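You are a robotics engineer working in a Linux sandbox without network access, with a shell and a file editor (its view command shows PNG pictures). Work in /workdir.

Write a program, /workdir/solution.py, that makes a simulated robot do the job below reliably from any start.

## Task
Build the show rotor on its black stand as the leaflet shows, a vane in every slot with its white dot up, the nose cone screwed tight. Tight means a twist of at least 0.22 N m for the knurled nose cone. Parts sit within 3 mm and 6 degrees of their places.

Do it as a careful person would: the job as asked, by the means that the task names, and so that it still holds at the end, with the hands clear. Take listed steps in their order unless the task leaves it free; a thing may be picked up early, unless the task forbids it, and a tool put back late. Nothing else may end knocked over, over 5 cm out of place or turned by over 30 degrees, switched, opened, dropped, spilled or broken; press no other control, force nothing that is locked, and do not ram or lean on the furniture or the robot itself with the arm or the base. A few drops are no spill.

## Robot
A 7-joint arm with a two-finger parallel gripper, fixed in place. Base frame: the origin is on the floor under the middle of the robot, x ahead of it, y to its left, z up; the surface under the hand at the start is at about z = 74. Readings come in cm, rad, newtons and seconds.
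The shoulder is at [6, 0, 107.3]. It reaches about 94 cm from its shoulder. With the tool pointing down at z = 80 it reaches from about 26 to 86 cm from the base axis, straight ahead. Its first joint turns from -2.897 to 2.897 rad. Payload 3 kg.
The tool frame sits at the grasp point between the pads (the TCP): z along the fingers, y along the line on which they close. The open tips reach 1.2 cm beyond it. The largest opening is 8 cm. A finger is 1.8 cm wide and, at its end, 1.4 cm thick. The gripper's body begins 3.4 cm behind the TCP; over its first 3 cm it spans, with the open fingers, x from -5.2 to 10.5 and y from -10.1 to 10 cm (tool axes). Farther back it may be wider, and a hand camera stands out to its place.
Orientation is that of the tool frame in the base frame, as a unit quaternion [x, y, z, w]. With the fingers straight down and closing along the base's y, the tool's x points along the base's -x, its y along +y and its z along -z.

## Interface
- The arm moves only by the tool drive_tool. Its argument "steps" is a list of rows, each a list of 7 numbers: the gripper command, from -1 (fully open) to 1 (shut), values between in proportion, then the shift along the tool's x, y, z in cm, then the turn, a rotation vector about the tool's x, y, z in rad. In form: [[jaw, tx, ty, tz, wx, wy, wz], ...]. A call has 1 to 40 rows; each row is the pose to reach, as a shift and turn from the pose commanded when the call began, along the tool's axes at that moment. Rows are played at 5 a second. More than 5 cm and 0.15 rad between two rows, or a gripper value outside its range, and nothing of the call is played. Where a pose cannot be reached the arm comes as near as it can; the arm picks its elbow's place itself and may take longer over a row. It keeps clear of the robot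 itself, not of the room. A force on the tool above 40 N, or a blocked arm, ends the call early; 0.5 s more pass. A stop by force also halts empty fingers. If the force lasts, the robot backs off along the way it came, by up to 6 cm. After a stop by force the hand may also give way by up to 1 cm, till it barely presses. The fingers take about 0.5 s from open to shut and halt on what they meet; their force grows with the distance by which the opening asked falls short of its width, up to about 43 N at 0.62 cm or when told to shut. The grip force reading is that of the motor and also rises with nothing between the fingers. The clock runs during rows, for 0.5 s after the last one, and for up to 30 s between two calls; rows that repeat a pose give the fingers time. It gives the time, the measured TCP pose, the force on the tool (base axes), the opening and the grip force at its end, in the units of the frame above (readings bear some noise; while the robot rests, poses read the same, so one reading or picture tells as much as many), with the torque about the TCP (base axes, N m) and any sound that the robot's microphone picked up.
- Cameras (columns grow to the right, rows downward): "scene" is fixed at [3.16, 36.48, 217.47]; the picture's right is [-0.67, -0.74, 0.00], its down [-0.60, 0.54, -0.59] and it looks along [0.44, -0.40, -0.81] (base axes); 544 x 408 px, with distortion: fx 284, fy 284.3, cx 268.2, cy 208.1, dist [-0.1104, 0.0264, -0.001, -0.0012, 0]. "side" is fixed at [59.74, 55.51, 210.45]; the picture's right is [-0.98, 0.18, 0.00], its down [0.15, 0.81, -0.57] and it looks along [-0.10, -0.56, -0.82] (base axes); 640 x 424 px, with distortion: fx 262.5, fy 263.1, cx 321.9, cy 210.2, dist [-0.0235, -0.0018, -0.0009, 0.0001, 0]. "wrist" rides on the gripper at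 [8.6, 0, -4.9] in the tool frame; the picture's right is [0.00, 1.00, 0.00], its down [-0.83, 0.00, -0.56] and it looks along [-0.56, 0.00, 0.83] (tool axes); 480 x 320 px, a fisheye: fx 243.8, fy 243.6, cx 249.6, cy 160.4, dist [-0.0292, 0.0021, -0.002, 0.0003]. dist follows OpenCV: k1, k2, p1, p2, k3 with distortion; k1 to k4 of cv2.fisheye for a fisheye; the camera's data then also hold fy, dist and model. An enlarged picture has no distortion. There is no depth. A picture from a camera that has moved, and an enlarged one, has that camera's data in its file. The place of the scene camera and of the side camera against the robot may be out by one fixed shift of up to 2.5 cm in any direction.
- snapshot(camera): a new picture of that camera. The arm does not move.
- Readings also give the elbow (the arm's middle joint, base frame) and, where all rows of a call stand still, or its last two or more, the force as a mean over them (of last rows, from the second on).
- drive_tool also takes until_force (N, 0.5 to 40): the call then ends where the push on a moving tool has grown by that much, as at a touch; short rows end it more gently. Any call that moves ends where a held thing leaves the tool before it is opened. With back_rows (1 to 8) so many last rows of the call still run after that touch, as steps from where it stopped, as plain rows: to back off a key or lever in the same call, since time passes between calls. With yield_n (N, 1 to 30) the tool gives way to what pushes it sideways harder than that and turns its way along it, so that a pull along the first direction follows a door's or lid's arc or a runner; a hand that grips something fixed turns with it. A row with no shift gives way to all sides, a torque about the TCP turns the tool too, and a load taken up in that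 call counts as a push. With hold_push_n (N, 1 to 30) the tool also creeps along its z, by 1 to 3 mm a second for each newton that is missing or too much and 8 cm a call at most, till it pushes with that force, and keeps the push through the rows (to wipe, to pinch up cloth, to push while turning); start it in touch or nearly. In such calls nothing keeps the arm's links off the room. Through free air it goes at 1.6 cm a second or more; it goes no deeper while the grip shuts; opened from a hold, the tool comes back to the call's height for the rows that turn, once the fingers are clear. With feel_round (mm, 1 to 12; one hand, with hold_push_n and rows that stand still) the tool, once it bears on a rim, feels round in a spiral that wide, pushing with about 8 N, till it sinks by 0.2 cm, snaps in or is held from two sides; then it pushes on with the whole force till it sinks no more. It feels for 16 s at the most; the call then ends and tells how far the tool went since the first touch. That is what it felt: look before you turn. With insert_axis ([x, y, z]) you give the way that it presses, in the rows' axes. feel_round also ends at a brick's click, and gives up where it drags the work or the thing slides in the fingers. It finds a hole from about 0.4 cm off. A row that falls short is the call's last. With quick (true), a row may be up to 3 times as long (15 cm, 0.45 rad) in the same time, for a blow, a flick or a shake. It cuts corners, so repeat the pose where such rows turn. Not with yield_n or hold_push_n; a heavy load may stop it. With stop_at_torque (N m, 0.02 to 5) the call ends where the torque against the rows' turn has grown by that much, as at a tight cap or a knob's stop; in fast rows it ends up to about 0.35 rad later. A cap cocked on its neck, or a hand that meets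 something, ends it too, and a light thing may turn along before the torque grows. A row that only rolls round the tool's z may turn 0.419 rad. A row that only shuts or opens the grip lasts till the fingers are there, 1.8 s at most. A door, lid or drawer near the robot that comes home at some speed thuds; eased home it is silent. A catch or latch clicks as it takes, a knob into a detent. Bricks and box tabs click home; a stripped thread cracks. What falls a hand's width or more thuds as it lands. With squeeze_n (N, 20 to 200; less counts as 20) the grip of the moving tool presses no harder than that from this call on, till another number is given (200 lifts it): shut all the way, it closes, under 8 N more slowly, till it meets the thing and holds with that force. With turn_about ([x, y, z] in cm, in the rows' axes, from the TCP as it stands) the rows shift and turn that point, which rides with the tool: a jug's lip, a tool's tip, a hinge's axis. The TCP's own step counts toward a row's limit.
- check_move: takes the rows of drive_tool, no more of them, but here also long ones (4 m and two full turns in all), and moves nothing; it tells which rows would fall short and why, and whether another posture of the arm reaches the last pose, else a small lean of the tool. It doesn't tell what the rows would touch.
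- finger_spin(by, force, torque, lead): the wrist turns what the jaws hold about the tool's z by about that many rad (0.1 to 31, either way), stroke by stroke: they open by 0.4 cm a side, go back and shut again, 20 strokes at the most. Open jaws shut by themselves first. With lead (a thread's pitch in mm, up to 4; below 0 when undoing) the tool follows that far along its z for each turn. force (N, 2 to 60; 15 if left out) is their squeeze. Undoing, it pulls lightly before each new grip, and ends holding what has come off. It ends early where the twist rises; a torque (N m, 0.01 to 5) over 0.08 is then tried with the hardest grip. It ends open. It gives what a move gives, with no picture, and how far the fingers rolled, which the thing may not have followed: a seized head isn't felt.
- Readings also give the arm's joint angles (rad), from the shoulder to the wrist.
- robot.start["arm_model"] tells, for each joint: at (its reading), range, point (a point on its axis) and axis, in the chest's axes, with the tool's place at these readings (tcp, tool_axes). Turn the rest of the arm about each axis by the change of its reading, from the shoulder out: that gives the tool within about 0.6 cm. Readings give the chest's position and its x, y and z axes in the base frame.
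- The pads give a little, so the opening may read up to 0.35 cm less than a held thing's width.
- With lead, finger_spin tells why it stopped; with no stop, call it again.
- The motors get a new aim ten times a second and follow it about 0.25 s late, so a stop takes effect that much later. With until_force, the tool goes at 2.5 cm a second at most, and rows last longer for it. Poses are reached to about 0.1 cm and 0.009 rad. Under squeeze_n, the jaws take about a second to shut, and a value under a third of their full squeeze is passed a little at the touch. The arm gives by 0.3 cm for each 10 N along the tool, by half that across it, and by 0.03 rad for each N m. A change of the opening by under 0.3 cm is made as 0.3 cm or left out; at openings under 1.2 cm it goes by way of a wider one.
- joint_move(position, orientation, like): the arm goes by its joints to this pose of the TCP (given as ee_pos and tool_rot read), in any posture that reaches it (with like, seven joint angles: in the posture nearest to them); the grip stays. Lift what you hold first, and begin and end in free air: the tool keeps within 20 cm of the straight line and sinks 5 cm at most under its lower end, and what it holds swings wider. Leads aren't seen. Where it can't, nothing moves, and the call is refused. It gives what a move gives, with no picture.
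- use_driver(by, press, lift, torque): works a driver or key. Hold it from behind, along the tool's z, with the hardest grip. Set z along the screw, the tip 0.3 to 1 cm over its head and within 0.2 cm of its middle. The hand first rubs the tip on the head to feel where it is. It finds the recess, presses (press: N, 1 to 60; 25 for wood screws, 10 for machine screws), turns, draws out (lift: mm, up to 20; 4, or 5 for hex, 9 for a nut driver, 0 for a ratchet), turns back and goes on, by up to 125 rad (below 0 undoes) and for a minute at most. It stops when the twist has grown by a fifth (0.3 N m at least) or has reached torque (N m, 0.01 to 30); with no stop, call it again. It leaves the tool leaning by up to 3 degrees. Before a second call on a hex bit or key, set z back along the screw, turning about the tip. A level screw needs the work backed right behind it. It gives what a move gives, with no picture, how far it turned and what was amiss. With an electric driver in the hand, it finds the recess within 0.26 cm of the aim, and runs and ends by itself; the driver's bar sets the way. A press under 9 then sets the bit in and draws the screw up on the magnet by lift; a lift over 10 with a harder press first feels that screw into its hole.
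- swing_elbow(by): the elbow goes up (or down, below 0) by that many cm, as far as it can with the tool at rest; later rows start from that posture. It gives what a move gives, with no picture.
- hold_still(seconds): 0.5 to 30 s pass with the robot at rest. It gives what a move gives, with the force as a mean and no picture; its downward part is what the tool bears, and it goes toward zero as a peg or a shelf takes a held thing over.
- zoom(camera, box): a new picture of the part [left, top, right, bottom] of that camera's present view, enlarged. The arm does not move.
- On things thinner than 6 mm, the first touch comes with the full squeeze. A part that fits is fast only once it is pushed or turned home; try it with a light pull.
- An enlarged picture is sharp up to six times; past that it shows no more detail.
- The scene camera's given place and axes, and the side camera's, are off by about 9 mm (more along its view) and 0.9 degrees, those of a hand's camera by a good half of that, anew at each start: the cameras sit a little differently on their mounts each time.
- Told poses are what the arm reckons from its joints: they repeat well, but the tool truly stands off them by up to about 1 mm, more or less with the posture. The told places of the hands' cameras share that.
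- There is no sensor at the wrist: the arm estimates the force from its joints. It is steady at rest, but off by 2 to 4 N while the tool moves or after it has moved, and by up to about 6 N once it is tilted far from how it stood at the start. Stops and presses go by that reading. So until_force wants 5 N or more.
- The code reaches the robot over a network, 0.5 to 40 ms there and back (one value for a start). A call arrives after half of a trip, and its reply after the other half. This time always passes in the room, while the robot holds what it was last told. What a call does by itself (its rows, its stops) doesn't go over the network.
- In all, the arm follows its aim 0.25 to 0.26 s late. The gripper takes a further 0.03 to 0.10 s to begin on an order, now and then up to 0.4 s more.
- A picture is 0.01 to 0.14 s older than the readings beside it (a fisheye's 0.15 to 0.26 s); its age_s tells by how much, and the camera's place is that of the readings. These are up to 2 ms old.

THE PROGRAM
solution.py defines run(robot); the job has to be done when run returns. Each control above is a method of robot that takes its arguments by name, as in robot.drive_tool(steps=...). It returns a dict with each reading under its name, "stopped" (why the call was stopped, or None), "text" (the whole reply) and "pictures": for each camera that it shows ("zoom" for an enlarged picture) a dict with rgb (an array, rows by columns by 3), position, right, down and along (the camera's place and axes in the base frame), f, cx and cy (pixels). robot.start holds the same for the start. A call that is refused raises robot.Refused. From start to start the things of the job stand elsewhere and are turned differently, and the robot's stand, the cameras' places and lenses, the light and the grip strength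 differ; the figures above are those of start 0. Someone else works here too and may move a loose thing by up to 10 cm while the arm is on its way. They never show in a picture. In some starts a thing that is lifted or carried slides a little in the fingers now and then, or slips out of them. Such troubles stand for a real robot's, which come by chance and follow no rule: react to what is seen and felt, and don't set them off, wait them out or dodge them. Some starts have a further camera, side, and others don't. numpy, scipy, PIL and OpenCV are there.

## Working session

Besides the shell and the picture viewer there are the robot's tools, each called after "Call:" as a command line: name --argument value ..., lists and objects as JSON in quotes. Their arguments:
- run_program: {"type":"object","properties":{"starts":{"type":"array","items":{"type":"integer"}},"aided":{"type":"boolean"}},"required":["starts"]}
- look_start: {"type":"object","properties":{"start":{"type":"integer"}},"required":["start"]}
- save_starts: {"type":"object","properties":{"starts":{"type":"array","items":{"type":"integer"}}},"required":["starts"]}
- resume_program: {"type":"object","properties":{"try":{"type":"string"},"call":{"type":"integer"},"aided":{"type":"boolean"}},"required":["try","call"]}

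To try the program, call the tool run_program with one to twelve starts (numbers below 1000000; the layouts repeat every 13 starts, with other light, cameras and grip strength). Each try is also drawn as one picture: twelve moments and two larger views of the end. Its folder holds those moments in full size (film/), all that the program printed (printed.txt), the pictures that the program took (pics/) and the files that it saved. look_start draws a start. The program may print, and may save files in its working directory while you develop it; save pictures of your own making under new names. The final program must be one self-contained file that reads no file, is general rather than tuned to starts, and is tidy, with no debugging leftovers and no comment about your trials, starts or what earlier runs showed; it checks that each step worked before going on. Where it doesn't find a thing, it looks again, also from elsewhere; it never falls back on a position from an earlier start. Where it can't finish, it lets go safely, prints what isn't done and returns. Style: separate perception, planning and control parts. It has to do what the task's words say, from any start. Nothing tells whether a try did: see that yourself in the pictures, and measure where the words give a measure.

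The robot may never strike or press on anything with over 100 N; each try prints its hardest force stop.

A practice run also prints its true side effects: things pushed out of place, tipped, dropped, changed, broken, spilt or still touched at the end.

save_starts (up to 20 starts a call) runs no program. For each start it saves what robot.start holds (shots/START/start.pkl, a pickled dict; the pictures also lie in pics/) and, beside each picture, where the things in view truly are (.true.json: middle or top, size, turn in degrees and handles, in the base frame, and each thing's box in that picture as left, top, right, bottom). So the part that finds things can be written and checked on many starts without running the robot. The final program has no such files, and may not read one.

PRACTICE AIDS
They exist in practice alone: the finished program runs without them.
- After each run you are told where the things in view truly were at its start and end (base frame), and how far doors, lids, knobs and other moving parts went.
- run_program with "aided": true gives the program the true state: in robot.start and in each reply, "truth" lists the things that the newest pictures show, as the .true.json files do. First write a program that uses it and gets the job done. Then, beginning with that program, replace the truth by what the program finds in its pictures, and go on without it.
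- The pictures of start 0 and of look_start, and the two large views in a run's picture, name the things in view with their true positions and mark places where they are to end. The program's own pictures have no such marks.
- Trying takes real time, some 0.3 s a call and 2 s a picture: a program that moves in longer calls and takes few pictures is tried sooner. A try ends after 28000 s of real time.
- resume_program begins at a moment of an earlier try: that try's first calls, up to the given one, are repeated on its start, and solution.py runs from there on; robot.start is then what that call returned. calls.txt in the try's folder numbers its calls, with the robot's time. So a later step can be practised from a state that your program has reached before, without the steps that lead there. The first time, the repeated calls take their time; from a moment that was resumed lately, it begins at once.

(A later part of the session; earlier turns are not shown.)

```bash
cd /workdir && cat src/p5_planning.py
```

```text
# ======================================================================================================
# Planning
# ======================================================================================================

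ORDER = [DISC] + [VANE] * SLOTS + [PLATE, CONE]
OPEN = 8.0
STRETCHED_ELBOW = 0.55
ELBOW_SWINGS = (0, 0.45, -0.45, 0.85, -0.85)
HOVER = 7.0
DETOUR = 4.0


class Kinematics:
    """The arm's geometry from the start readings; every method works on batches of postures."""

    def __init__(self, start):
        model = start["arm_model"]
        chest = pose(np.array(start["chest axes"]).T, start["chest position"])
        self.zero = np.array(model["at"])
        self.low, self.high = np.array(model["range"]).T
        self.points = moved(chest, model["point"])
        self.axes = unit(np.array(model["axis"]) @ chest[:3, :3].T)
        self.tool = chest @ pose(np.array(model["tool_axes"]).T, model["tcp"])
        self.shoulder = self.points[0]

    def forward(self, q):
        """Tool poses, and the points and axes of the joints."""
        total = np.tile(np.eye(4), (len(q), 1, 1))
        points, axes = np.empty((2, len(q), 7, 3))
        for j in range(7):
            points[:, j] = total[:, :3, :3] @ self.points[j] + total[:, :3, 3]
            axes[:, j] = total[:, :3, :3] @ self.axes[j]
            turn = rotation(np.outer(q[:, j] - self.zero[j], self.axes[j]))
            total = total @ pose(turn, self.points[j] - turn @ self.points[j])
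        return total @ self.tool, points, axes

    def solve(self, goals, q, free=np.ones(7), rounds=25):
        """Postures for tool poses, found from q by moving the free joints, and which of them reach their pose."""
        q = np.array(np.broadcast_to(q, (len(goals), 7)))
        todo, reached = np.arange(len(q)), np.zeros(len(q), bool)
        for _ in range(rounds):
            tool, points, axes = self.forward(q[todo])
            error = difference(goals[todo], tool) / [30, 30, 30, 1, 1, 1]
            jacobian = np.concatenate([np.cross(axes, tool[:, None, :3, 3] - points) / 30, axes], axis=2) * free[:, None]
            gram = jacobian.transpose(0, 2, 1) @ jacobian + 1e-3 * np.eye(6)
            step = (jacobian @ np.linalg.solve(gram, error[..., None]))[..., 0]
            q[todo] += step / np.maximum(1, np.abs(step).max(axis=1, keepdims=True) / 0.4)
            q[:, 3] = np.maximum(q[:, 3], STRETCHED_ELBOW)
            reached[todo] = np.abs(error).max(axis=1) < 1e-3
            todo = np.flatnonzero(~reached)
            if not len(todo):
                break
        return q, reached & (self.leeway(q)[:, :6].min(axis=1) > 0.02)

    def leeway(self, q):
        return np.minimum(q - self.low, self.high - q)

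    def follow(self, goals, q):
        """Postures for tool poses close to those of q, and whether the arm gets to all of them."""
        q, reached = self.solve(np.asarray(goals), q)
        return q, reached.all() and self.leeway(q).min() > 0.02

    def postures(self, tools):
        """Elbow-up postures for tool poses, and how awkward each is (infinite where out of reach)."""
        index, swing = spread(np.arange(len(tools)), ELBOW_SWINGS)
        bearing = heading(tools[index, :3, 3] - self.shoulder)
        q = np.tile([0, 0.4, 0, 1.9, 0, 0.6, 0], (len(index), 1))
        q[:, 0], q[:, 2], q[:, 6] = bearing - swing, swing, np.pi + bearing - heading(tools[index, :3, 0])
        q, reached = self.solve(tools[index], q, free=np.arange(7) != 2)
        q[:, 6] = (q[:, 6] - self.low[6]) % (2 * np.pi) + self.low[6]
        leeway = self.leeway(q).min(axis=1)
        cost = 0.4 * np.abs(swing) + 2 * np.maximum(0, [0.35 - leeway, 0.9 - q[:, 3], 0.25 - np.abs(q[:, 5])]).sum(axis=0)
        cost = np.where(reached & (leeway > 0.12) & (np.abs(q[:, 4]) < 1.7), cost, np.inf).reshape(len(tools), -1)
        return q.reshape(len(tools), -1, 7)[np.arange(len(tools)), cost.argmin(axis=1)], cost.min(axis=1)


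class Space:
    """The room that the hand has among some things, above the table."""

    def __init__(self, things, table):
        points = np.vstack([moved(thing.pose, thing.shape.surface(0.8 if thing.shape is LEAFLET else 0.25))
                            for thing in things] + [np.zeros((1, 3))])
        self.table, self.points = table, np.ascontiguousarray(points[np.argsort(points[:, 2])].T, np.float32)
        self.tall = cKDTree(np.vstack([points[points[:, 2] > table + 11], np.zeros(3)]))

    def room(self, tools, boxes, most=2.0):
        """The least distance, up to `most`, between things or table and boxes that ride with the tool."""
        def gaps(points, low, high):
            return np.maximum(low[:, None] - points, points - high[:, None]).max(axis=0)

        boxes, least = boxes.astype(np.float32), most
        for tool in np.asarray(tools, np.float32):
            lowest = tool[2, 3] + (boxes * tool[2, :3]).min(axis=1).sum(axis=1).min()
            near = tool[:3, :3].T @ (self.points[:, np.searchsorted(self.points[2], lowest - most):] - tool[:3, 3:])
            near = near.compress(gaps(near, boxes.min(axis=(0, 1)), boxes.max(axis=(0, 1))) < most, axis=1)
            least = min(least, 2.5 * (lowest - self.table), *(gaps(near, *box).min(initial=most) for box in boxes))
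        return float(least)

    def forearm_clear(self, points):
        """Whether the forearm stays off the tall things, for the joints' points of some postures."""
        return self.tall.query(np.linspace(points[:, 3], points[:, 5], 6))[0].min() > 8


def padded_hand(width, load=None):
    """The hand's boxes, those of its body with a margin, and one round the points of what it holds."""
    boxes = hand_boxes(width)
    boxes[2 * len(FINGER_BOXES):] += [[-0.25], [0.25]]
    return boxes if load is None else np.concatenate([boxes, [[load.min(axis=0), load.max(axis=0)]]])


def released(width):
    """The opening at which the jaws are clear of what they held."""
    return float(np.clip(width + 1.2, 1.7, OPEN))


def viewpoint(lens, target, distance, yaw, pitch, aside=0.0):
    """The tool pose that shows the target at this distance, `aside` rad to the right of the picture's middle."""
    tool = fingers_down(yaw, pitch)
    return shift(target - point_of(tool @ lens.mount, distance * unit((np.tan(aside), 0, 1)))) @ tool


def plan_route(kinematics, space, joints, goal, goal_joints, boxes):
    """A way through free air: a pose to rise to, then postures to swing through, the last above the goal."""
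    start = kinematics.forward(joints[None])[0][0]
    needed = min(1.5, space.room([start, goal], boxes) - 0.1)
    for height in space.table + np.array([0, 13, 17, 23, 32, 42]):
        ends = np.array([shift(Z * max(0, height - end[2, 3])) @ end for end in (start, goal)])
        (first, last), reached = kinematics.follow(ends, np.array([joints, goal_joints]))
        tools, points, _ = kinematics.forward(np.linspace(first, last, 4 + int(8 * np.abs(last - first).max())))
        straight = np.concatenate([between(start, ends[0], [0.3, 0.6]), between(goal, ends[1], [0.3, 0.6])])
        if (reached and space.forearm_clear(points) and space.room(tools, boxes) >= needed
                and space.room(straight, boxes) >= min(needed, 0.3)):
            legs = 1 + int(np.abs(last - first)[:2].max() / 1.2)
            return ends[0], np.linspace(first, last, legs + 1)[1:], ends[1]
    return None


@dataclass
class Plan:
    """A pose for the tool with the arm's posture there, the jaws' opening, and what it costs."""
    tool: np.ndarray
    joints: np.ndarray
    width: float
    cost: float


def cheapest(kinematics, tools, costs, assess):
    """The best plan among reachable tool poses. `assess(index, joints)` gives a plan with the further cost of
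    one of them, or None; it is only asked about those that can still win."""
    best = None
    for chunk in np.array_split(np.argsort(costs, kind="stable"), 1 + len(costs) // 60):
        if best and costs[chunk[0]] >= best.cost:
            break
        postures, awkward = kinematics.postures(tools[chunk])
        for k in np.argsort(costs[chunk] + awkward):
            cost = costs[chunk[k]] + awkward[k]
            plan = assess(chunk[k], postures[k]) if cost < (best.cost if best else np.inf) else None
            if plan:
                plan.cost += cost
                best = plan if not best or plan.cost < best.cost else best
    return best


def tightness(room):
    """The cost of working with little room round the hand."""
    return np.interp(room, [0.12, 0.25, 0.5], [5, 1, 0]) if room > 0.12 else np.inf


def tip_drop(tools):
    """How far the fingertips reach below the tool's point when they are nearly shut."""
    return np.abs(tools[..., 2, :3]) @ (0.9, 1.6, 1.2)


def hub_grasps(thing, table):
    """Tool poses that take a round part across its hub, and their costs."""
    yaw, pitch = spread(np.radians(np.arange(0, 360, 15)), np.radians([0, 12, -12, 24, 35, 45]))
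    tools = fingers_down(yaw, pitch)
    above = {DISC: DISC_TOP, PLATE: 0.37, CONE: 0}[thing.shape] + 0.25 + tip_drop(tools)
    tools[:, :3, 3] = moved(thing.pose, np.outer(above, Z))
    return tools, 4 * np.abs(pitch), np.zeros(len(tools), bool)


def vane_grasps(vane, table):
    """Tool poses that take a vane by its blade, by its platform or lengthwise, their costs, and which of them
    are on the blade."""
    lean = lean_of(vane.pose)
    lying = 0.8 < lean < np.pi - 0.8
    rows = [(side, along, skew) for side in (np.pi, 0) for along in ((0.9,) if lying else (2.75, 4.0, 1.42))
            for skew in np.radians([0, 15, -15, 30, -30])]
    rows += [(side, VANE_LENGTH / 2, skew) for side in (np.pi / 2, -np.pi / 2) for skew in np.radians([0, 12, -12])]
    row, pitch, roll, raised = spread(np.arange(len(rows)), np.radians([12, 0, 24, 36, 48, -12, -24]),
                                      np.radians([0, 15, -15]), [0, 0.45])
    side, along, skew = np.array(rows)[row].T
    tools = fingers_down(heading(vane.pose[:3, 0]) + side + skew, pitch) @ spin(X, roll)
    places = moved(vane.pose, np.outer(along, X) + Z * VANE_HEIGHT / 2)
    places[:, 2] = np.maximum(table, places[:, 2] - 1.2) + 0.25 + raised + tip_drop(tools)
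    tools[:, :3, 3] = places
    lengthwise, on_blade = along == VANE_LENGTH / 2, (along == 2.75) | (along == 4.0)
    costs = 3 * np.abs(skew) * (1 + lengthwise) + 4 * np.abs(roll) + 2 * raised + 0.6 * (along == 4.0)
    if lean < 0.8:
        direct = on_blade & (side == np.pi) & (pitch >= 0) & (pitch < 0.5)
        return tools, costs + np.abs(pitch - 0.2) + DETOUR * ~direct + 0.5 * lengthwise, on_blade
    towards_dot = -tools[:, :3, 2] @ vane.pose[:3, 2] > 0.6 if lying else True
    turns_up = lengthwise & (pitch > 0.8) & towards_dot
    return tools, costs + DETOUR + (DETOUR + np.abs(pitch)) * ~turns_up, on_blade


def pinch(tool, thing, on_blade):
    """The tool centred on what lies between its fingers, and the width of that."""
    points = moved(inverse(tool), thing.cloud)
    if on_blade:
        along = tool[:3, :3].T @ thing.pose[:3, 0]
        root = points[(thing.shape.cloud[:, 0] < 1.61) & (points[:, 2] < 1.4), 0]
        slid = along * max(0, 1.12 + np.max(root * np.sign(along[0]), initial=-9)) / abs(along[0])
        tool, points = tool @ shift(slid), points - slid
    across = points[(np.abs(points[:, 0]) < 1.0) & (points[:, 2] < 1.3), 1]
    if len(across) < 10:
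        return tool, np.inf
    return tool @ shift(Y * (across.max() + across.min()) / 2), np.ptp(across)


def squared(shape, grip):
    """The pose in the tool frame that a part takes when the pads press it flat."""
    if shape is not VANE:
        return grip
    along = inverse(grip)[0, 3]
    faces = grip[:3, :3] @ rotation(X * blade_twist(along + 0.33) * (along > PLATFORM_END + 0.5))
    normal = grip[:3, 0] if abs(grip[1, 0]) > 0.7 else faces[:, 1 + np.abs(faces[1, 1:]).argmax()]
    turn = np.cross(normal * np.sign(normal[1]), Y)
    return pose(rotation(unit(turn) * np.arcsin(np.linalg.norm(turn)))) @ grip


def fit_to_mount(shape, grip):
    """Whether a part that lies so in the fingers can be put in its place under the camera's eye."""
    tool = inverse(grip)
    pitch, roll = np.arcsin(tool[2, :2])
    if tool[2, 2] > -0.8 or pitch < -0.15:
        return False
    if shape is VANE:
        return tool[0, 0] < -0.8 and abs(roll) < 0.3 and 2.4 < tool[0, 3] < 4.8
    return shape is not CONE or (tool[2, 2] < -0.998 and np.linalg.norm(grip[:2, 3]) < 0.2)


def seats_on(rotor):
    """The poses in which the next part may sit on the parts that are mounted."""
    shape = ORDER[len(rotor) - 1]
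    if shape is DISC:
        return rotor[0].pose @ shift(FLANGE_TOP * Z) @ spin(Z, np.array([0, np.pi]))
    if shape is VANE:
        slot = spin(Z, np.array([2 * np.pi * (len(rotor) - 2) / SLOTS]))
        return rotor[1].pose @ slot @ shift((SLOT_RADIUS + 0.035, 0, SLOT_FLOOR))
    height = SLOT_FLOOR + VANE_HEIGHT + PLATE_TOP * (shape is CONE)
    return rotor[1].pose @ shift(height * Z) @ spin(Z, np.radians(np.arange(0, 360, 15)))


def finished(rotor):
    """The rotor as it will be."""
    rotor = list(rotor)
    for shape in ORDER[len(rotor) - 1:]:
        rotor.append(Thing(shape, seats_on(rotor)[0]))
    return rotor


def plan_seat(kinematics, space, shape, grip, seats, width):
    """The best of the tool poses that put a held part on one of its seats."""
    tools, boxes = seats @ inverse(grip), padded_hand(released(width))
    inward = heading(kinematics.shoulder - seats[0, :3, 3])

    def assess(k, joints):
        cost = tightness(space.room([tools[k], shift(2 * Z) @ tools[k]], boxes, 0.5))
        return Plan(tools[k], joints, width, cost) if np.isfinite(cost) else None

    return cheapest(kinematics, tools, 0.1 * (1 - np.cos(heading(tools[:, :3, 0]) - inward)), assess)


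def plan_grasp(kinematics, space, thing, seats=None, failed=()):
    """The best way to take a thing; one that lets it go straight to one of the seats costs less than DETOUR.
    Tool poses like the failed ones are shunned."""
    tools, costs, on_blade = (vane_grasps if thing.shape is VANE else hub_grasps)(thing, space.table)
    shunned = sum(3.0 * (np.array(apart(tools, tool)).T < (1.0, 0.3)).all(axis=1) for tool in failed)
    itself, inward = Space([thing], -np.inf), heading(kinematics.shoulder - thing.middle)

    def assess(k, joints):
        tool, span = pinch(tools[k], thing, on_blade[k])
        way = tool @ shift(np.outer([0, -1.5, -3.5, -HOVER], Z))
        options = []
        for width in np.clip([span + 1.3, span + 0.7], 1.5, OPEN) if span < OPEN - 0.6 else ():
            if space.room(way[:1], padded_hand(width), 0.2) > 0.12 and itself.room(way[:1], hand_boxes(width), 0.1) > 0.08:
                options.append((tightness(space.room(way, padded_hand(width), 0.5)) + 0.3 * len(options), width))
        cost, width = min(options, default=(np.inf, 0))
        if np.isinf(cost):
            return None
        postures, reached = kinematics.follow(way[[0, -1]], joints)
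        if not reached or not space.forearm_clear(kinematics.forward(postures)[1]):
            return None
        grip = squared(thing.shape, inverse(tool) @ thing.pose)
        if seats is not None and costs[k] < DETOUR and not (
                fit_to_mount(thing.shape, grip) and plan_seat(kinematics, space, thing.shape, grip, seats, span)):
            cost += DETOUR
        return Plan(tool, postures[1], width, cost)

    return cheapest(kinematics, tools, costs + shunned + 0.1 * (1 - np.cos(heading(tools[:, :3, 0]) - inward)), assess)


def at_ease(plan, thing):
    """Whether a grasp is there, and hardly costlier than it has to be for a thing that lies so."""
    return plan is not None and plan.cost < DETOUR * (1 if lean_of(thing.pose) < 0.8 else 2) * (thing.shape is VANE) + 1.5


def free_spot(kinematics, scene, space):
    """A clear place on the table beside the stand, in easy reach."""
    spots = Ground(scene.on_table(scene.stand.middle), 27, 1.5).points.reshape(-1, 3)
    from_stand, from_arm = (np.linalg.norm((spots - at)[:, :2], axis=1) for at in (scene.stand.middle, kinematics.shoulder))
    clear = np.minimum(cKDTree(space.points[:2].T).query(spots[:, :2])[0], from_stand - 11)
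    merit = np.minimum(clear, 10) - 0.1 * from_stand - 0.5 * np.maximum(0, np.abs(from_arm - 48) - 10)
    return spots[np.where(from_stand < 27, merit, -np.inf).argmax()]


def plan_rest(kinematics, space, shape, grip, spot, width):
    """The best tool pose that sets a held part down at the spot, upright if the grip allows."""
    rolls = [0, 90, -90, 180] if shape is VANE else [0]
    yaw, roll, tilt = spread(np.radians(np.arange(0, 360, 20)), np.radians(rolls), np.radians([0, 7, -7, 14, -14, 21, -21]))
    poses = resting(shape, shift(spot) @ spin(Z, yaw) @ spin(X, roll + tilt) @ shift(-shape.middle), space.table)
    tools, boxes = poses @ inverse(grip), padded_hand(released(width))
    away = heading(spot - kinematics.shoulder)
    costs = 4 * np.abs(roll) + 8 * np.abs(tilt) + 0.3 * (1 - np.cos(yaw - away)) * (shape is VANE)
    keep = tools[:, 2, 2] < -0.55
    tools, costs = tools[keep], costs[keep]

    def assess(k, joints):
        for drop in (0, 0.2, 0.4):
            tool = shift(drop * Z) @ tools[k]
            if space.room([tool, tool @ shift(-HOVER * Z)], boxes, 0.5) > 0.15:
                return Plan(tool, joints, width, 2 * drop)
        return None

    return cheapest(kinematics, tools, costs, assess) if keep.any() else None
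```

```bash
cd /workdir && cat src/p6_control.py src/p7_job.py
```

```text
# ======================================================================================================
# Control
# ======================================================================================================


class Arm:
    """The robot's calls in terms of poses. `tool` is the pose as read, `aim` the pose as commanded."""

    def __init__(self, robot):
        self.robot = robot
        self.jaw = -1.0
        self._read(robot.start)
        self.aim = self.tool

    def _read(self, reply):
        self.reply = reply
        self.tool = pose(Rotation.from_quat(reply["tool_rot"]).as_matrix(), reply["ee_pos"])
        self.joints = np.array(reply["joint angles"])
        self.width = reply["width"]
        self.force = np.array(reply["force"])

    @property
    def gripping(self):
        return self.jaw == 1 and self.width > 0.12

    def _settle(self, goal):
        """Whether the last call ended at its goal; if not, the aim is taken from the readings."""
        distance, angle = apart(goal, self.tool)
        arrived = not self.reply["stopped"] and distance < 0.35 and angle < 0.03
        self.aim = goal if arrived else self.tool
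        return arrived

    def _rows(self, goals, step):
        rows, last = [], np.zeros(6)
        for goal in goals:
            twist = difference(inverse(self.aim) @ goal, np.eye(4))
            change = twist - last
            count = int(max(np.linalg.norm(change[:3]) / step, np.linalg.norm(change[3:]) / min(0.14, step / 8))) + 1
            rows += [[self.jaw, *(last + change * k / count).tolist()] for k in range(1, count + 1)]
            last = twist
        return rows

    def line(self, *goals, step=4.0, **options):
        """Goes straight through the poses, by at most `step` a row, and rests at the last."""
        rows = self._rows(goals, step)
        while len(rows) > 38:
            step *= 1.2
            rows = self._rows(goals, step)
        self._read(self.robot.drive_tool(steps=rows + rows[-1:], **options))
        return self._settle(goals[-1])

    def swing(self, goal, joints):
        """Goes by the joints to a pose, in the posture nearest to the given one."""
        try:
            self._read(self.robot.joint_move(position=goal[:3, 3].tolist(), like=joints.tolist(),
                                             orientation=Rotation.from_matrix(goal[:3, :3]).as_quat().tolist()))
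        except self.robot.Refused:
            return False
        return self._settle(goal)

    def jaws(self, width, **options):
        self.jaw = float(np.clip(1 - 2 * width / OPEN, -1, 1))
        self._read(self.robot.drive_tool(steps=[[self.jaw, 0, 0, 0, 0, 0, 0]] * 3, **options))

    def screw(self, angle, torque, lead):
        """Turns what the jaws hold, following its thread, and opens them; tells whether it got that tight."""
        self._read(self.robot.finger_spin(by=angle, force=25, torque=torque, lead=lead))
        self.aim, self.jaw = self.tool, 1 - 2 * self.width / OPEN
        return "rose to the torque" in (self.reply["stopped"] or "")

    def enlarge(self, box):
        return self.robot.zoom(camera="wrist", box=box)["pictures"]["zoom"]


# ======================================================================================================
# The job
# ======================================================================================================


class Setback(Exception):
    """A step did not go as planned."""


NAMES = {DISC: "disc", VANE: "vane", PLATE: "locking plate", CONE: "nose cone"}
CLEAR = {DISC: 6.0, VANE: 2.15, PLATE: 3.2, CONE: 1.15}
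TWIST, THREAD_LEAD = 0.42, 1.25
SURVEYS = [(44, 46, (-30, 0, 30)), (32, 40, (-42, -14, 14, 42)), (56, 38, (-36, -12, 12, 36))]


class Job:
    def __init__(self, robot):
        self.arm, self.kinematics = Arm(robot), Kinematics(robot.start)
        self.lens, self.scene = Lens(robot.start["pictures"]["wrist"]), Scene()
        self.held, self.grip = None, None
        self.failed_grasps = []

    @property
    def missing(self):
        return ORDER[max(len(self.scene.rotor) - 1, 0):]

    def bearing(self, point):
        return heading(point - self.kinematics.shoulder)

    def space(self, without=None):
        return Space(self.scene.besides(without), self.scene.table)

    # ---- Moving and looking

    def travel(self, goal, joints=None):
        """Goes through free air to a pose."""
        if joints is None:
            (joints,), (cost,) = self.kinematics.postures(goal[None])
            if np.isinf(cost):
                raise Setback("a pose is out of reach")
        load = moved(self.grip, self.held.shape.cloud) if self.held else None
        boxes = padded_hand(self.arm.width, load)
        route = plan_route(self.kinematics, self.space(self.held), self.arm.joints, goal, joints, boxes)
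        if route is None:
            raise Setback("no free way")
        raised, postures, above = route
        if raised[2, 3] > self.arm.aim[2, 3] + 0.5:
            self.move(raised)
        for stop, posture in zip([*self.kinematics.forward(postures)[0][:-1], above], postures):
            if not self.arm.swing(stop, posture):
                raise Setback(f"the arm did not arrive ({self.arm.reply['stopped']})")
        self.move(goal)

    def move(self, *goals, step=4.0):
        if not self.arm.line(*goals, step=step):
            raise Setback(f"the arm did not arrive ({self.arm.reply['stopped']})")

    def picture(self, box):
        return View(self.arm.enlarge(box), self.lens, self.arm.tool[:3, 3], self.arm.width)

    def look(self, target, radius):
        return self.picture(self.lens.box(self.arm.tool, target, radius))

    def overview(self, bearing, aside, out=44, height=46):
        """Wide pictures from high above."""
        place = self.scene.on_table(self.kinematics.shoulder) + out * level(bearing) + aside * level(bearing + np.pi / 2)
        self.travel(shift(place + height * Z) @ fingers_down(bearing + np.pi, -0.05))
        lefts = [(aside < 0) * 105 + 90] if abs(aside) > 20 else [50, 235]
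        return [self.picture([left, 0, left + 215, 215]) for left in lefts]

    def find_stand(self):
        ahead = self.bearing(self.arm.tool[:3, 3])
        for bearing in ahead + np.array([0, 0.9, -0.9, 1.7, -1.7]):
            views = self.overview(bearing, 0)
            stand, support = self.scene.find_round(STAND, views, self.kinematics.shoulder + 55 * level(bearing), 50)
            if support > 0.4:
                self.scene.rotor = [stand]
                return
        raise Setback("the stand was not found")

    def look_round(self, out, height, asides):
        return [view for aside in asides for view in self.overview(self.bearing(self.scene.stand.middle), aside, out, height)]

    def calibrate(self):
        stand, views = self.scene.stand, []
        target, inward = point_of(stand.pose, 4 * Z), self.bearing(stand.middle) + np.pi
        for turn, pitch, distance, aside in [(0, 0.0, 26, 0.45), (0, 0.5, 22, -0.45), (-1.5, 0.5, 30, 0.4),
                                             (-1.5, 0.1, 22, -0.1), (1.3, 0.4, 22, 0.1), (1.3, 0.0, 28, -0.4)]:
            with suppress(Setback):
                self.travel(viewpoint(self.lens, target, distance, inward + turn, pitch, aside))
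                views.append(self.look(target, 7))
        if len(views) < 4:
            raise Setback("the stand cannot be seen from enough sides")
        stand.pose, support = calibrate(self.lens, views, stand.pose)
        if support < 0.55:
            raise Setback("the stand's pose is unclear")
        self.scene.table = stand.pose[2, 3]

    def get_bearings(self):
        self.scene = Scene()
        self.find_stand()
        views = self.look_round(*SURVEYS[0])
        self.lens.balance(views)
        self.scene.find_furniture(views)
        self.calibrate()
        self.survey(views)

    def survey(self, views=()):
        """Finds the furniture and the loose parts, from further places while some parts are not seen."""
        views = list(views) or self.look_round(*SURVEYS[0])
        self.scene.find_furniture(views)
        self.scene.find_parts(views, self.missing)
        for places in SURVEYS[1:]:
            if len(self.scene.loose) < len(self.missing):
                with suppress(Setback):
                    views += self.look_round(*places)
                self.scene.find_parts(views, self.missing)

    # ---- Taking and leaving parts

    def inspect(self, thing):
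        """Measures a loose thing, and those close to it, from where the hand is."""
        if not self.scene.inspect(thing, self.look(thing.middle, thing.shape.radius + 0.8)):
            raise Setback(f"the {NAMES[thing.shape]} is not where it was")
        for other in self.scene.near(thing, 5):
            if other in self.scene.loose and not other.measured and self.lens.covers(self.arm.tool, other.middle):
                self.scene.inspect(other, self.look(other.middle, other.shape.radius + 0.8))

    def plan_grasp(self, thing, seats):
        return plan_grasp(self.kinematics, self.space(thing), thing, seats, self.failed_grasps)

    def pick(self, thing, seats=None):
        """Takes a loose thing and measures how it lies in the fingers."""
        arm, plan = self.arm, self.plan_grasp(thing, seats)
        for _ in range(4):
            if plan is None:
                raise Setback(f"there is no way to take the {NAMES[thing.shape]}")
            arm.jaws(plan.width)
            self.travel(plan.tool @ shift(-HOVER * Z), plan.joints)
            self.inspect(thing)
            before, plan = plan, self.plan_grasp(thing, seats)
            if plan and apart(plan.tool, before.tool)[1] < 0.45 and np.abs(plan.joints - before.joints).max() < 0.7:
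                break
        else:
            raise Setback(f"the {NAMES[thing.shape]}'s pose is unclear")
        self.failed_grasps.append(plan.tool)
        if abs(plan.width - arm.width) > 0.3:
            arm.jaws(plan.width)
        self.move(plan.tool @ shift(-HOVER * Z), plan.tool @ shift(-3 * Z))
        if not arm.line(plan.tool, step=0.6, until_force=9):
            arm.line(plan.tool @ shift(-HOVER * Z))
            raise Setback("the fingers met something")
        arm.jaws(0)
        grip = inverse(arm.tool) @ thing.pose
        self.held, self.grip = thing, squared(thing.shape, grip)
        self.move(shift(HOVER * Z) @ arm.aim, step=2)
        self.check_grip([self.grip, grip])
        self.failed_grasps.pop()

    def check_grip(self, guesses=None, radius=None):
        """Measures the held part afresh; gives the view."""
        shape = self.held.shape
        view = self.look(point_of(self.arm.tool @ self.grip, shape.middle), radius or shape.radius + 0.5)
        self.held.pose = view.tool @ self.grip
        found = measure_held(shape, view, view.tool @ np.array(guesses or [self.grip]), self.scene.near(self.held, 6))
        if found is None or not self.arm.gripping:
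            raise Setback(f"the {NAMES[shape]} is not in the fingers as it should be")
        self.held.pose, self.grip = found, inverse(view.tool) @ found
        return view

    def let_go(self):
        arm = self.arm
        self.held.pose = arm.tool @ self.grip
        arm.jaws(released(arm.width))
        self.held = None
        self.move(arm.aim @ shift(-HOVER * Z), step=2)

    def set_down(self):
        """Puts the held part on a free spot."""
        thing, space = self.held, self.space(self.held)
        spot = free_spot(self.kinematics, self.scene, space)
        plan = plan_rest(self.kinematics, space, thing.shape, self.grip, spot, self.arm.width)
        if plan is None:
            raise Setback(f"there is no way to set the {NAMES[thing.shape]} down")
        self.travel(shift(4 * Z) @ plan.tool, plan.joints)
        self.arm.line(shift(0.02 * Z) @ plan.tool, step=0.5, until_force=7)
        self.let_go()

    def make_room(self):
        """Sets aside the parts that the growing rotor would keep the hand from."""
        scene, rotor = self.scene, finished(self.scene.rotor)
        space = Space(rotor + scene.furniture, scene.table)
        hemmed_in = [thing for thing in scene.loose if thing.shape is not DISC and self.from_stand(thing) < 20
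                     and not at_ease(plan_grasp(self.kinematics, space, thing), thing)]
        while hemmed_in:
            thing = self.choose(hemmed_in[::-1], None)
            self.pick(thing)
            self.set_down()
            hemmed_in = [other for other in hemmed_in if other is not thing]

    def from_stand(self, thing):
        return np.linalg.norm((thing.middle - self.scene.stand.middle)[:2])

    def choose(self, things, seats):
        """The first of these things that can be taken, or else a loose thing that is in their way."""
        neighbours = [other for thing in things for other in self.scene.near(thing, 10) if other in self.scene.loose]
        for thing in dict.fromkeys(things + neighbours):
            if self.plan_grasp(thing, None):
                return thing
        raise Setback("no part can be taken")

    # ---- Mounting

    def fetch(self, shape, seats):
        """Takes a part of this shape, by way of the table if need be, and plans how it goes on a seat."""
        things = sorted((thing for thing in self.scene.loose if thing.shape is shape), key=self.from_stand)
        if not things:
            raise Setback(f"the {NAMES[shape]} was not found")
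        for _ in range(6):
            thing = self.choose(things, seats)
            self.pick(thing, seats if thing.shape is shape else None)
            if thing.shape is shape:
                things = [thing]
                if self.plan_seat(seats):
                    return
            self.set_down()
        raise Setback(f"the {NAMES[shape]} cannot be taken the right way")

    def plan_seat(self, seats):
        shape = self.held.shape
        return fit_to_mount(shape, self.grip) and plan_seat(self.kinematics, self.space(self.held), shape, self.grip,
                                                           seats, self.arm.width)

    def line_up(self, seats):
        """Brings the held part to just above a seat, by what the camera sees of it and of the rotor."""
        arm, thing, rotor, plan = self.arm, self.held, self.scene.rotor, self.plan_seat(seats)
        if not plan:
            raise Setback(f"the {NAMES[thing.shape]} has turned in the fingers")
        base, above = rotor[0 if thing.shape is DISC else 1], shift(CLEAR[thing.shape] * Z)
        seat, seen = inverse(base.pose) @ plan.tool @ self.grip, base.pose
        self.travel(shift(3 * Z) @ above @ plan.tool, plan.joints)
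        goal = shift(0.4 * Z) @ above @ plan.tool
        for _ in range(5):
            self.move(goal, step=1.5)
            view = self.check_grip(radius=5.0)
            seen, _ = fit(base.shape, [view], seen, ON_STAND, FINE, [other for other in rotor if other is not base] + [thing])
            wanted = above @ seen @ seat
            goal = wanted @ inverse(thing.pose) @ arm.aim
            gap = difference(wanted, thing.pose)
            if np.linalg.norm(gap[:2]) < 0.12 and abs(gap[2]) < 0.7 and np.linalg.norm(gap[3:]) < 0.03:
                return goal, seen @ seat
            if not fit_to_mount(thing.shape, self.grip):
                break
        raise Setback(f"the {NAMES[thing.shape]} does not line up")

    def lower(self, seats):
        """Lowers the held part onto a seat; gives that seat."""
        arm, thing = self.arm, self.held
        for _ in range(3):
            goal, seat = self.line_up(seats)
            arm.line(goal, shift(-(CLEAR[thing.shape] + 0.1) * Z) @ goal, step=0.4, until_force=10)
            self.check_grip(radius=5.0)
            if thing.pose[2, 3] - seat[2, 3] < (0.85 if thing.shape is CONE else 0.25):
                return seat
            self.move(shift(2 * Z) @ goal, step=1.0)
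            self.check_grip()
        raise Setback(f"the {NAMES[thing.shape]} does not go on")

    def tighten(self):
        """Screws the cone on until the twist has reached its mark twice running."""
        stops = 0
        for _ in range(7):
            stops = stops + 1 if self.arm.screw(3 if stops else 31, TWIST, THREAD_LEAD) else 0
            if stops == 2:
                return
        raise Setback("the nose cone does not get tight")

    def mount(self):
        """Mounts the next part."""
        shape, seats = self.missing[0], seats_on(self.scene.rotor)
        self.fetch(shape, seats)
        thing, seat = self.held, self.lower(seats)
        if shape is CONE:
            self.tighten()
        self.let_go()
        found = sits_on(seat, shape, self.look(point_of(seat, shape.middle), shape.radius + 1.5), self.scene.rotor)
        if found is None:
            raise Setback(f"the {NAMES[shape]} does not sit in its place")
        thing.pose = found if shape is DISC else seat
        self.scene.loose.remove(thing)
        self.scene.rotor.append(thing)

    # ---- The whole job

    def free_hand(self):
        """Sets down what is still in the fingers, and opens them."""
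        if self.held:
            self.arm.jaws(0)
            if self.arm.gripping:
                with suppress(Setback):
                    self.check_grip()
                self.set_down()
        self.held = None
        self.arm.jaws(max(self.arm.width, 2.0))

    def persist(self, step, tries=8):
        for attempt in range(tries):
            try:
                if attempt and step != self.get_bearings:
                    self.free_hand()
                    self.survey()
                return step()
            except Setback as setback:
                print(f"Setback: {setback}.")
        raise Setback("the same step failed again and again")

    def build(self):
        self.persist(self.get_bearings, 3)
        with suppress(Setback):
            self.persist(self.make_room, 4)
        while self.missing:
            self.persist(self.mount)


def run(robot):
    job = Job(robot)
    try:
        job.build()
        print("The rotor is built.")
    except Setback as setback:
        print(f"Gave up: {setback}. Not mounted: {', '.join(NAMES[shape] for shape in job.missing)}.")
    with suppress(Setback):
        job.free_hand()
        job.move(shift(8 * Z) @ job.arm.aim)
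```

```bash
cd /workdir && cat dev/hooks.py dev/dv.py dev/pv.py dev/lg.sh dev/t18.py; ls runs | tail -30
```

```text
import pickle, time, sys, traceback
np.set_printoptions(precision=3,suppress=True,linewidth=170)
LOG=[]; FITS=[]; SCENES=[]; TAG=['']
def show(T): return ' '.join(['%.2f'%v for v in T[:3,3]]+['%.1f'%v for v in np.degrees(Rotation.from_matrix(T[:3,:3]).as_euler('xyz'))])
SHORT={STAND:'stand',DISC:'disc',VANE:'vane',PLATE:'plate',CONE:'cone',HOLDER:'holder',LEAFLET:'leaflet'}
_vi=View.__init__
def _view(self,picture,lens,place,width):
    _vi(self,picture,lens,place,width); self.no=len(LOG); pic=dict(picture); pic['rgb']=cv2.imencode('.png',pic['rgb'])[1]
    LOG.append(dict(pic=pic,place=np.array(place),width=width,tag=TAG[0])); SCENES.append([(SHORT[t.shape],t.pose.copy(),'r' if t in JOB[0].scene.rotor else 'h' if t is JOB[0].held else 'l') for t in JOB[0].scene.things])
View.__init__=_view
JOB=[None]; _ji=Job.__init__
def _job(self,robot): _ji(self,robot); JOB[0]=self
Job.__init__=_job
OUT=open('dev.txt','w')
def say(m): OUT.write(f"[{JOB[0].arm.reply.get('t',0):.0f}] {m}\n"); OUT.flush()
def _wrap(cls,name,fmt,pre=None):
    f=getattr(cls,name)
    def g(self,*a,**k):
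        if pre:
            m=pre(self,a,k)
            if m: say(m)
        r=f(self,*a,**k); m=fmt and fmt(self,r,a,k)
        if m: say(m)
        return r
    setattr(cls,name,g)
_fit=fit
def fit(shape,views,guess,freedom,slacks,others=()):
    r=_fit(shape,views,guess,freedom,slacks,others); FITS.append((SHORT[shape],[v.no for v in views],guess,r[0],r[1],freedom)); return r
def last(name):
    s=[f[4] for f in FITS if f[0]==name and f[1]==[len(LOG)-1]]
    return '' if not s else '%.2f'%s[0] if len(s)==1 else '%.2f>%.2f(%d)'%(s[0],max(s),len(s))
def tag(t):
    def pre(s,a,k): TAG[0]=t
    return pre
_si=Setback.__init__
def _setback(self,*a): _si(self,*a); say(f'!! #{len(LOG)-1} {a[0]} <{" ".join(f.name for f in traceback.extract_stack()[-5:-1] if f.name!="g")}> '+(last(SHORT[JOB[0].held.shape]) if JOB[0].held else ''))
Setback.__init__=_setback
_wrap(Job,'overview',None,tag('survey')); _wrap(Job,'calibrate',lambda s,r,a,k:'cal '+show(s.scene.stand.pose),tag('cal'))
_wrap(Job,'find_stand',None,tag('first')); _wrap(Job,'pick',None,tag('pick'))
_wrap(Job,'survey',lambda s,r,a,k:f'survey #{len(LOG)-1} '+' '.join(f'{SHORT[t.shape][0]}({t.middle[0]:.0f},{t.middle[1]:.0f})' for t in s.scene.loose+s.scene.furniture))
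_so=sits_on
def sits_on(seat,shape,view,others):
    r=_so(seat,shape,view,others); say(f' #{view.no} MOUNTED {len(others)} '+(show(inverse(seat)@r) if r is not None else 'NO')+f' sup {last(SHORT[shape])}'); return r
_wrap(Arm,'screw',lambda s,r,a,k:f'  screw {s.reply["stopped"]} rolled {s.reply.get("fingers rolled")} z {s.tool[2,3]} {[k for k in s.reply if "sound" in k or "hear" in k]}')
_wrap(Job,'set_down',None,lambda s,a,k:' set down')
_wrap(Job,'plan_grasp',lambda s,r,a,k:(r is None and f'  no grasp {SHORT[a[0].shape]} {show(a[0].pose)}') or (a[1] is not None and r.cost>1.5 and f'  grasp cost {r.cost:.1f}'))
_wrap(Scene,'inspect',lambda s,r,a,k:f' #{a[1].no} inspect {SHORT[a[0].shape]} {r} {show(a[0].pose)} sup {last(SHORT[a[0].shape])}')
_wrap(Job,'check_grip',lambda s,r,a,k:f' #{r.no} grip {show(inverse(s.grip)@spin(X,np.pi))} w {s.arm.width} sup {last(SHORT[s.held.shape])} z {s.held.pose[2,3]-s.scene.table:.2f}')
_wrap(Job,'line_up',lambda s,r,a,k:f'  lined up: base {FITS[-1][4]:.2f} corr {difference(r[0],s.arm.aim).round(2)} q {s.arm.joints.round(1)}')
_wrap(Arm,'line',lambda s,r,a,k:(not r) and f'  line {str(s.reply["stopped"])[:50]} off {difference(s.tool,a[-1]).round(2)} F {s.force} T {s.reply["torque"]} q {s.joints.round(2)}')
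_wrap(Arm,'swing',lambda s,r,a,k:(not r) and f'  swing {s.reply["stopped"]} off {difference(s.tool,a[0]).round(2)} q {s.joints.round(2)} like {a[1].round(2)}')
_run=run
def run(robot):
    try: _run(robot)
    finally:
        job=JOB[0]
        pickle.dump(dict(log=LOG,fits=FITS,scenes=SCENES,mount=job.lens.mount,cast=job.lens.cast,table=job.scene.table,start={k:v for k,v in robot.start.items() if k!='pictures'},things=[(SHORT[t.shape],t.pose) for t in job.scene.things]),open('log.pkl','wb'))
import sys,os,time,pickle; os.environ['OMP_NUM_THREADS']='1'; os.environ['OPENBLAS_NUM_THREADS']='1'
sys.path.insert(0,'/workdir')
from lib import *
import lib
np.set_printoptions(precision=3,suppress=True,linewidth=170)
def overlay(view,items,size=640,slack=0.02,others=()):
    o=cv2.resize(view.rgb[...,::-1],None,fx=2,fy=2,interpolation=cv2.INTER_CUBIC)
    for shape,T in items:
        s=Sighting(shape,T,view,slack,others)
        for (u,v),w in zip(s.pixels,s.weights): cv2.circle(o,(int((u*2+.5)*8),int((v*2+.5)*8)),9,(0,255,0) if w>0.5 else (0,0,255),-1,cv2.LINE_AA,3)
    return cv2.resize(o,(size,size),interpolation=cv2.INTER_AREA)
def sheet(ims,cols=3,name='/workdir/v.png'):
    ims=list(ims); ims+=[np.zeros_like(ims[0])]*(-len(ims)%cols)
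    cv2.imwrite(name,np.vstack([np.hstack(ims[i:i+cols]) for i in range(0,len(ims),cols)]))
def show(T): return np.r_[T[:3,3],np.degrees(Rotation.from_matrix(T[:3,:3]).as_euler('xyz'))]
def wrist(): return pickle.load(open('/workdir/shots/0/start.pkl','rb'))['pictures']['wrist']
SH=dict(stand=STAND,disc=DISC,vane=VANE,plate=PLATE,cone=CONE,holder=HOLDER,leaflet=LEAFLET); NAMES={v:k for k,v in SH.items()}
def load(run):
    import glob
    D=pickle.load(open(sorted(glob.glob(f'/workdir/runs/{run}*/log.pkl'),key=len)[0],'rb')); lens=Lens(wrist()); lens.mount=D['mount']; lens.cast=D['cast']
    D['lens']=lens
    class L:
        def __getitem__(s,i):
            l=D['log'][i]; pic=dict(l['pic']); pic['rgb']=pic['rgb'] if pic['rgb'].ndim==3 else cv2.imdecode(pic['rgb'],1); v=View(pic,lens,l['place'],l['width']); v.tag=l['tag']; v.no=i; return v
        def tagged(s,*t): return [s[i] for i,l in enumerate(D['log']) if l['tag'] in t]
        def __len__(s): return len(D['log'])
    return D,L()
"""pv.py RUN:no... : pictures with the best fits drawn (suffix r: raw)"""
from dv import *
ims=[]; args=[]; run=None
for a in sys.argv[1:]:
    if 'start' in a: run=a; D,L=load(run)
    else: args.append((run,D,L,a))
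for run,D,L,n in args:
    raw=n.endswith('r'); n=int(n.rstrip('r')); v=L[n]; best={}
    for f in D.get('fits',[]):
        if f[1]==[v.no%len(L)] and f[4]>best.get(f[0],(0,))[0]: best[f[0]]=(f[4],f[3])
    o=overlay(v,[] if raw else [(SH[k],b[1]) for k,b in best.items()],size=480 if len(args)<=6 else 380)
    cv2.putText(o,f'{run.split("start")[1]}#{v.no} '+' '.join(f'{k} {b[0]:.2f}' for k,b in best.items()),(5,18),0,.55,(0,255,255),2); ims.append(o)
sheet(ims,min(len(ims),3 if len(args)<=6 else 4))
#!/bin/sh
# lg.sh RUN FROM TO : dev log between two robot times
awk -v a=$2 -v b=$3 '{t=substr($1,2)+0; if(t>=a && t<=b) print}' /workdir/runs/$1/dev.txt | sed 's/the commanded pose.*//; s/(the readings.*//; s/  */ /g' | grep -v '] survey' | cut -c1-${4:-150}
from dv import *
D,L=load('011')
def scene(n):
    sc=Scene(); sc.table=D['table']
    for nm,T,k in D['scenes'][n]: (sc.rotor if k=='r' else sc.furniture if nm in('holder','leaflet') else sc.loose).append(Thing(SH[nm],T))
    return sc
sc=scene(86); th=[t for t in sc.loose if t.shape is CONE][0]; t0=time.time(); print(sc.inspect(th,L[86]),show(th.pose),time.time()-t0,fit(CONE,[L[86]],th.pose,NEARLY_LEVEL,FINE[-2:])[1])
for n in (28,33,38,80):
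    sc=scene(n); seat=seats_on(sc.rotor)[0]; r=sits_on(seat,VANE,L[n],sc.rotor); print(show(inverse(seat)@r),fit(VANE,[L[n]],r,IN_HAND,FINE[-2:],sc.rotor)[1])
007_start1
007_start10
007_start11
007_start12
007_start2
007_start3
007_start4
007_start5
007_start6
007_start7
007_start8
007_start9
008_start5
009_start5
010_start0
011_start0
012_start0
013_start0
014_start1
014_start10
014_start11
014_start12
014_start2
014_start3
014_start4
014_start5
014_start6
014_start7
014_start8
014_start9
```

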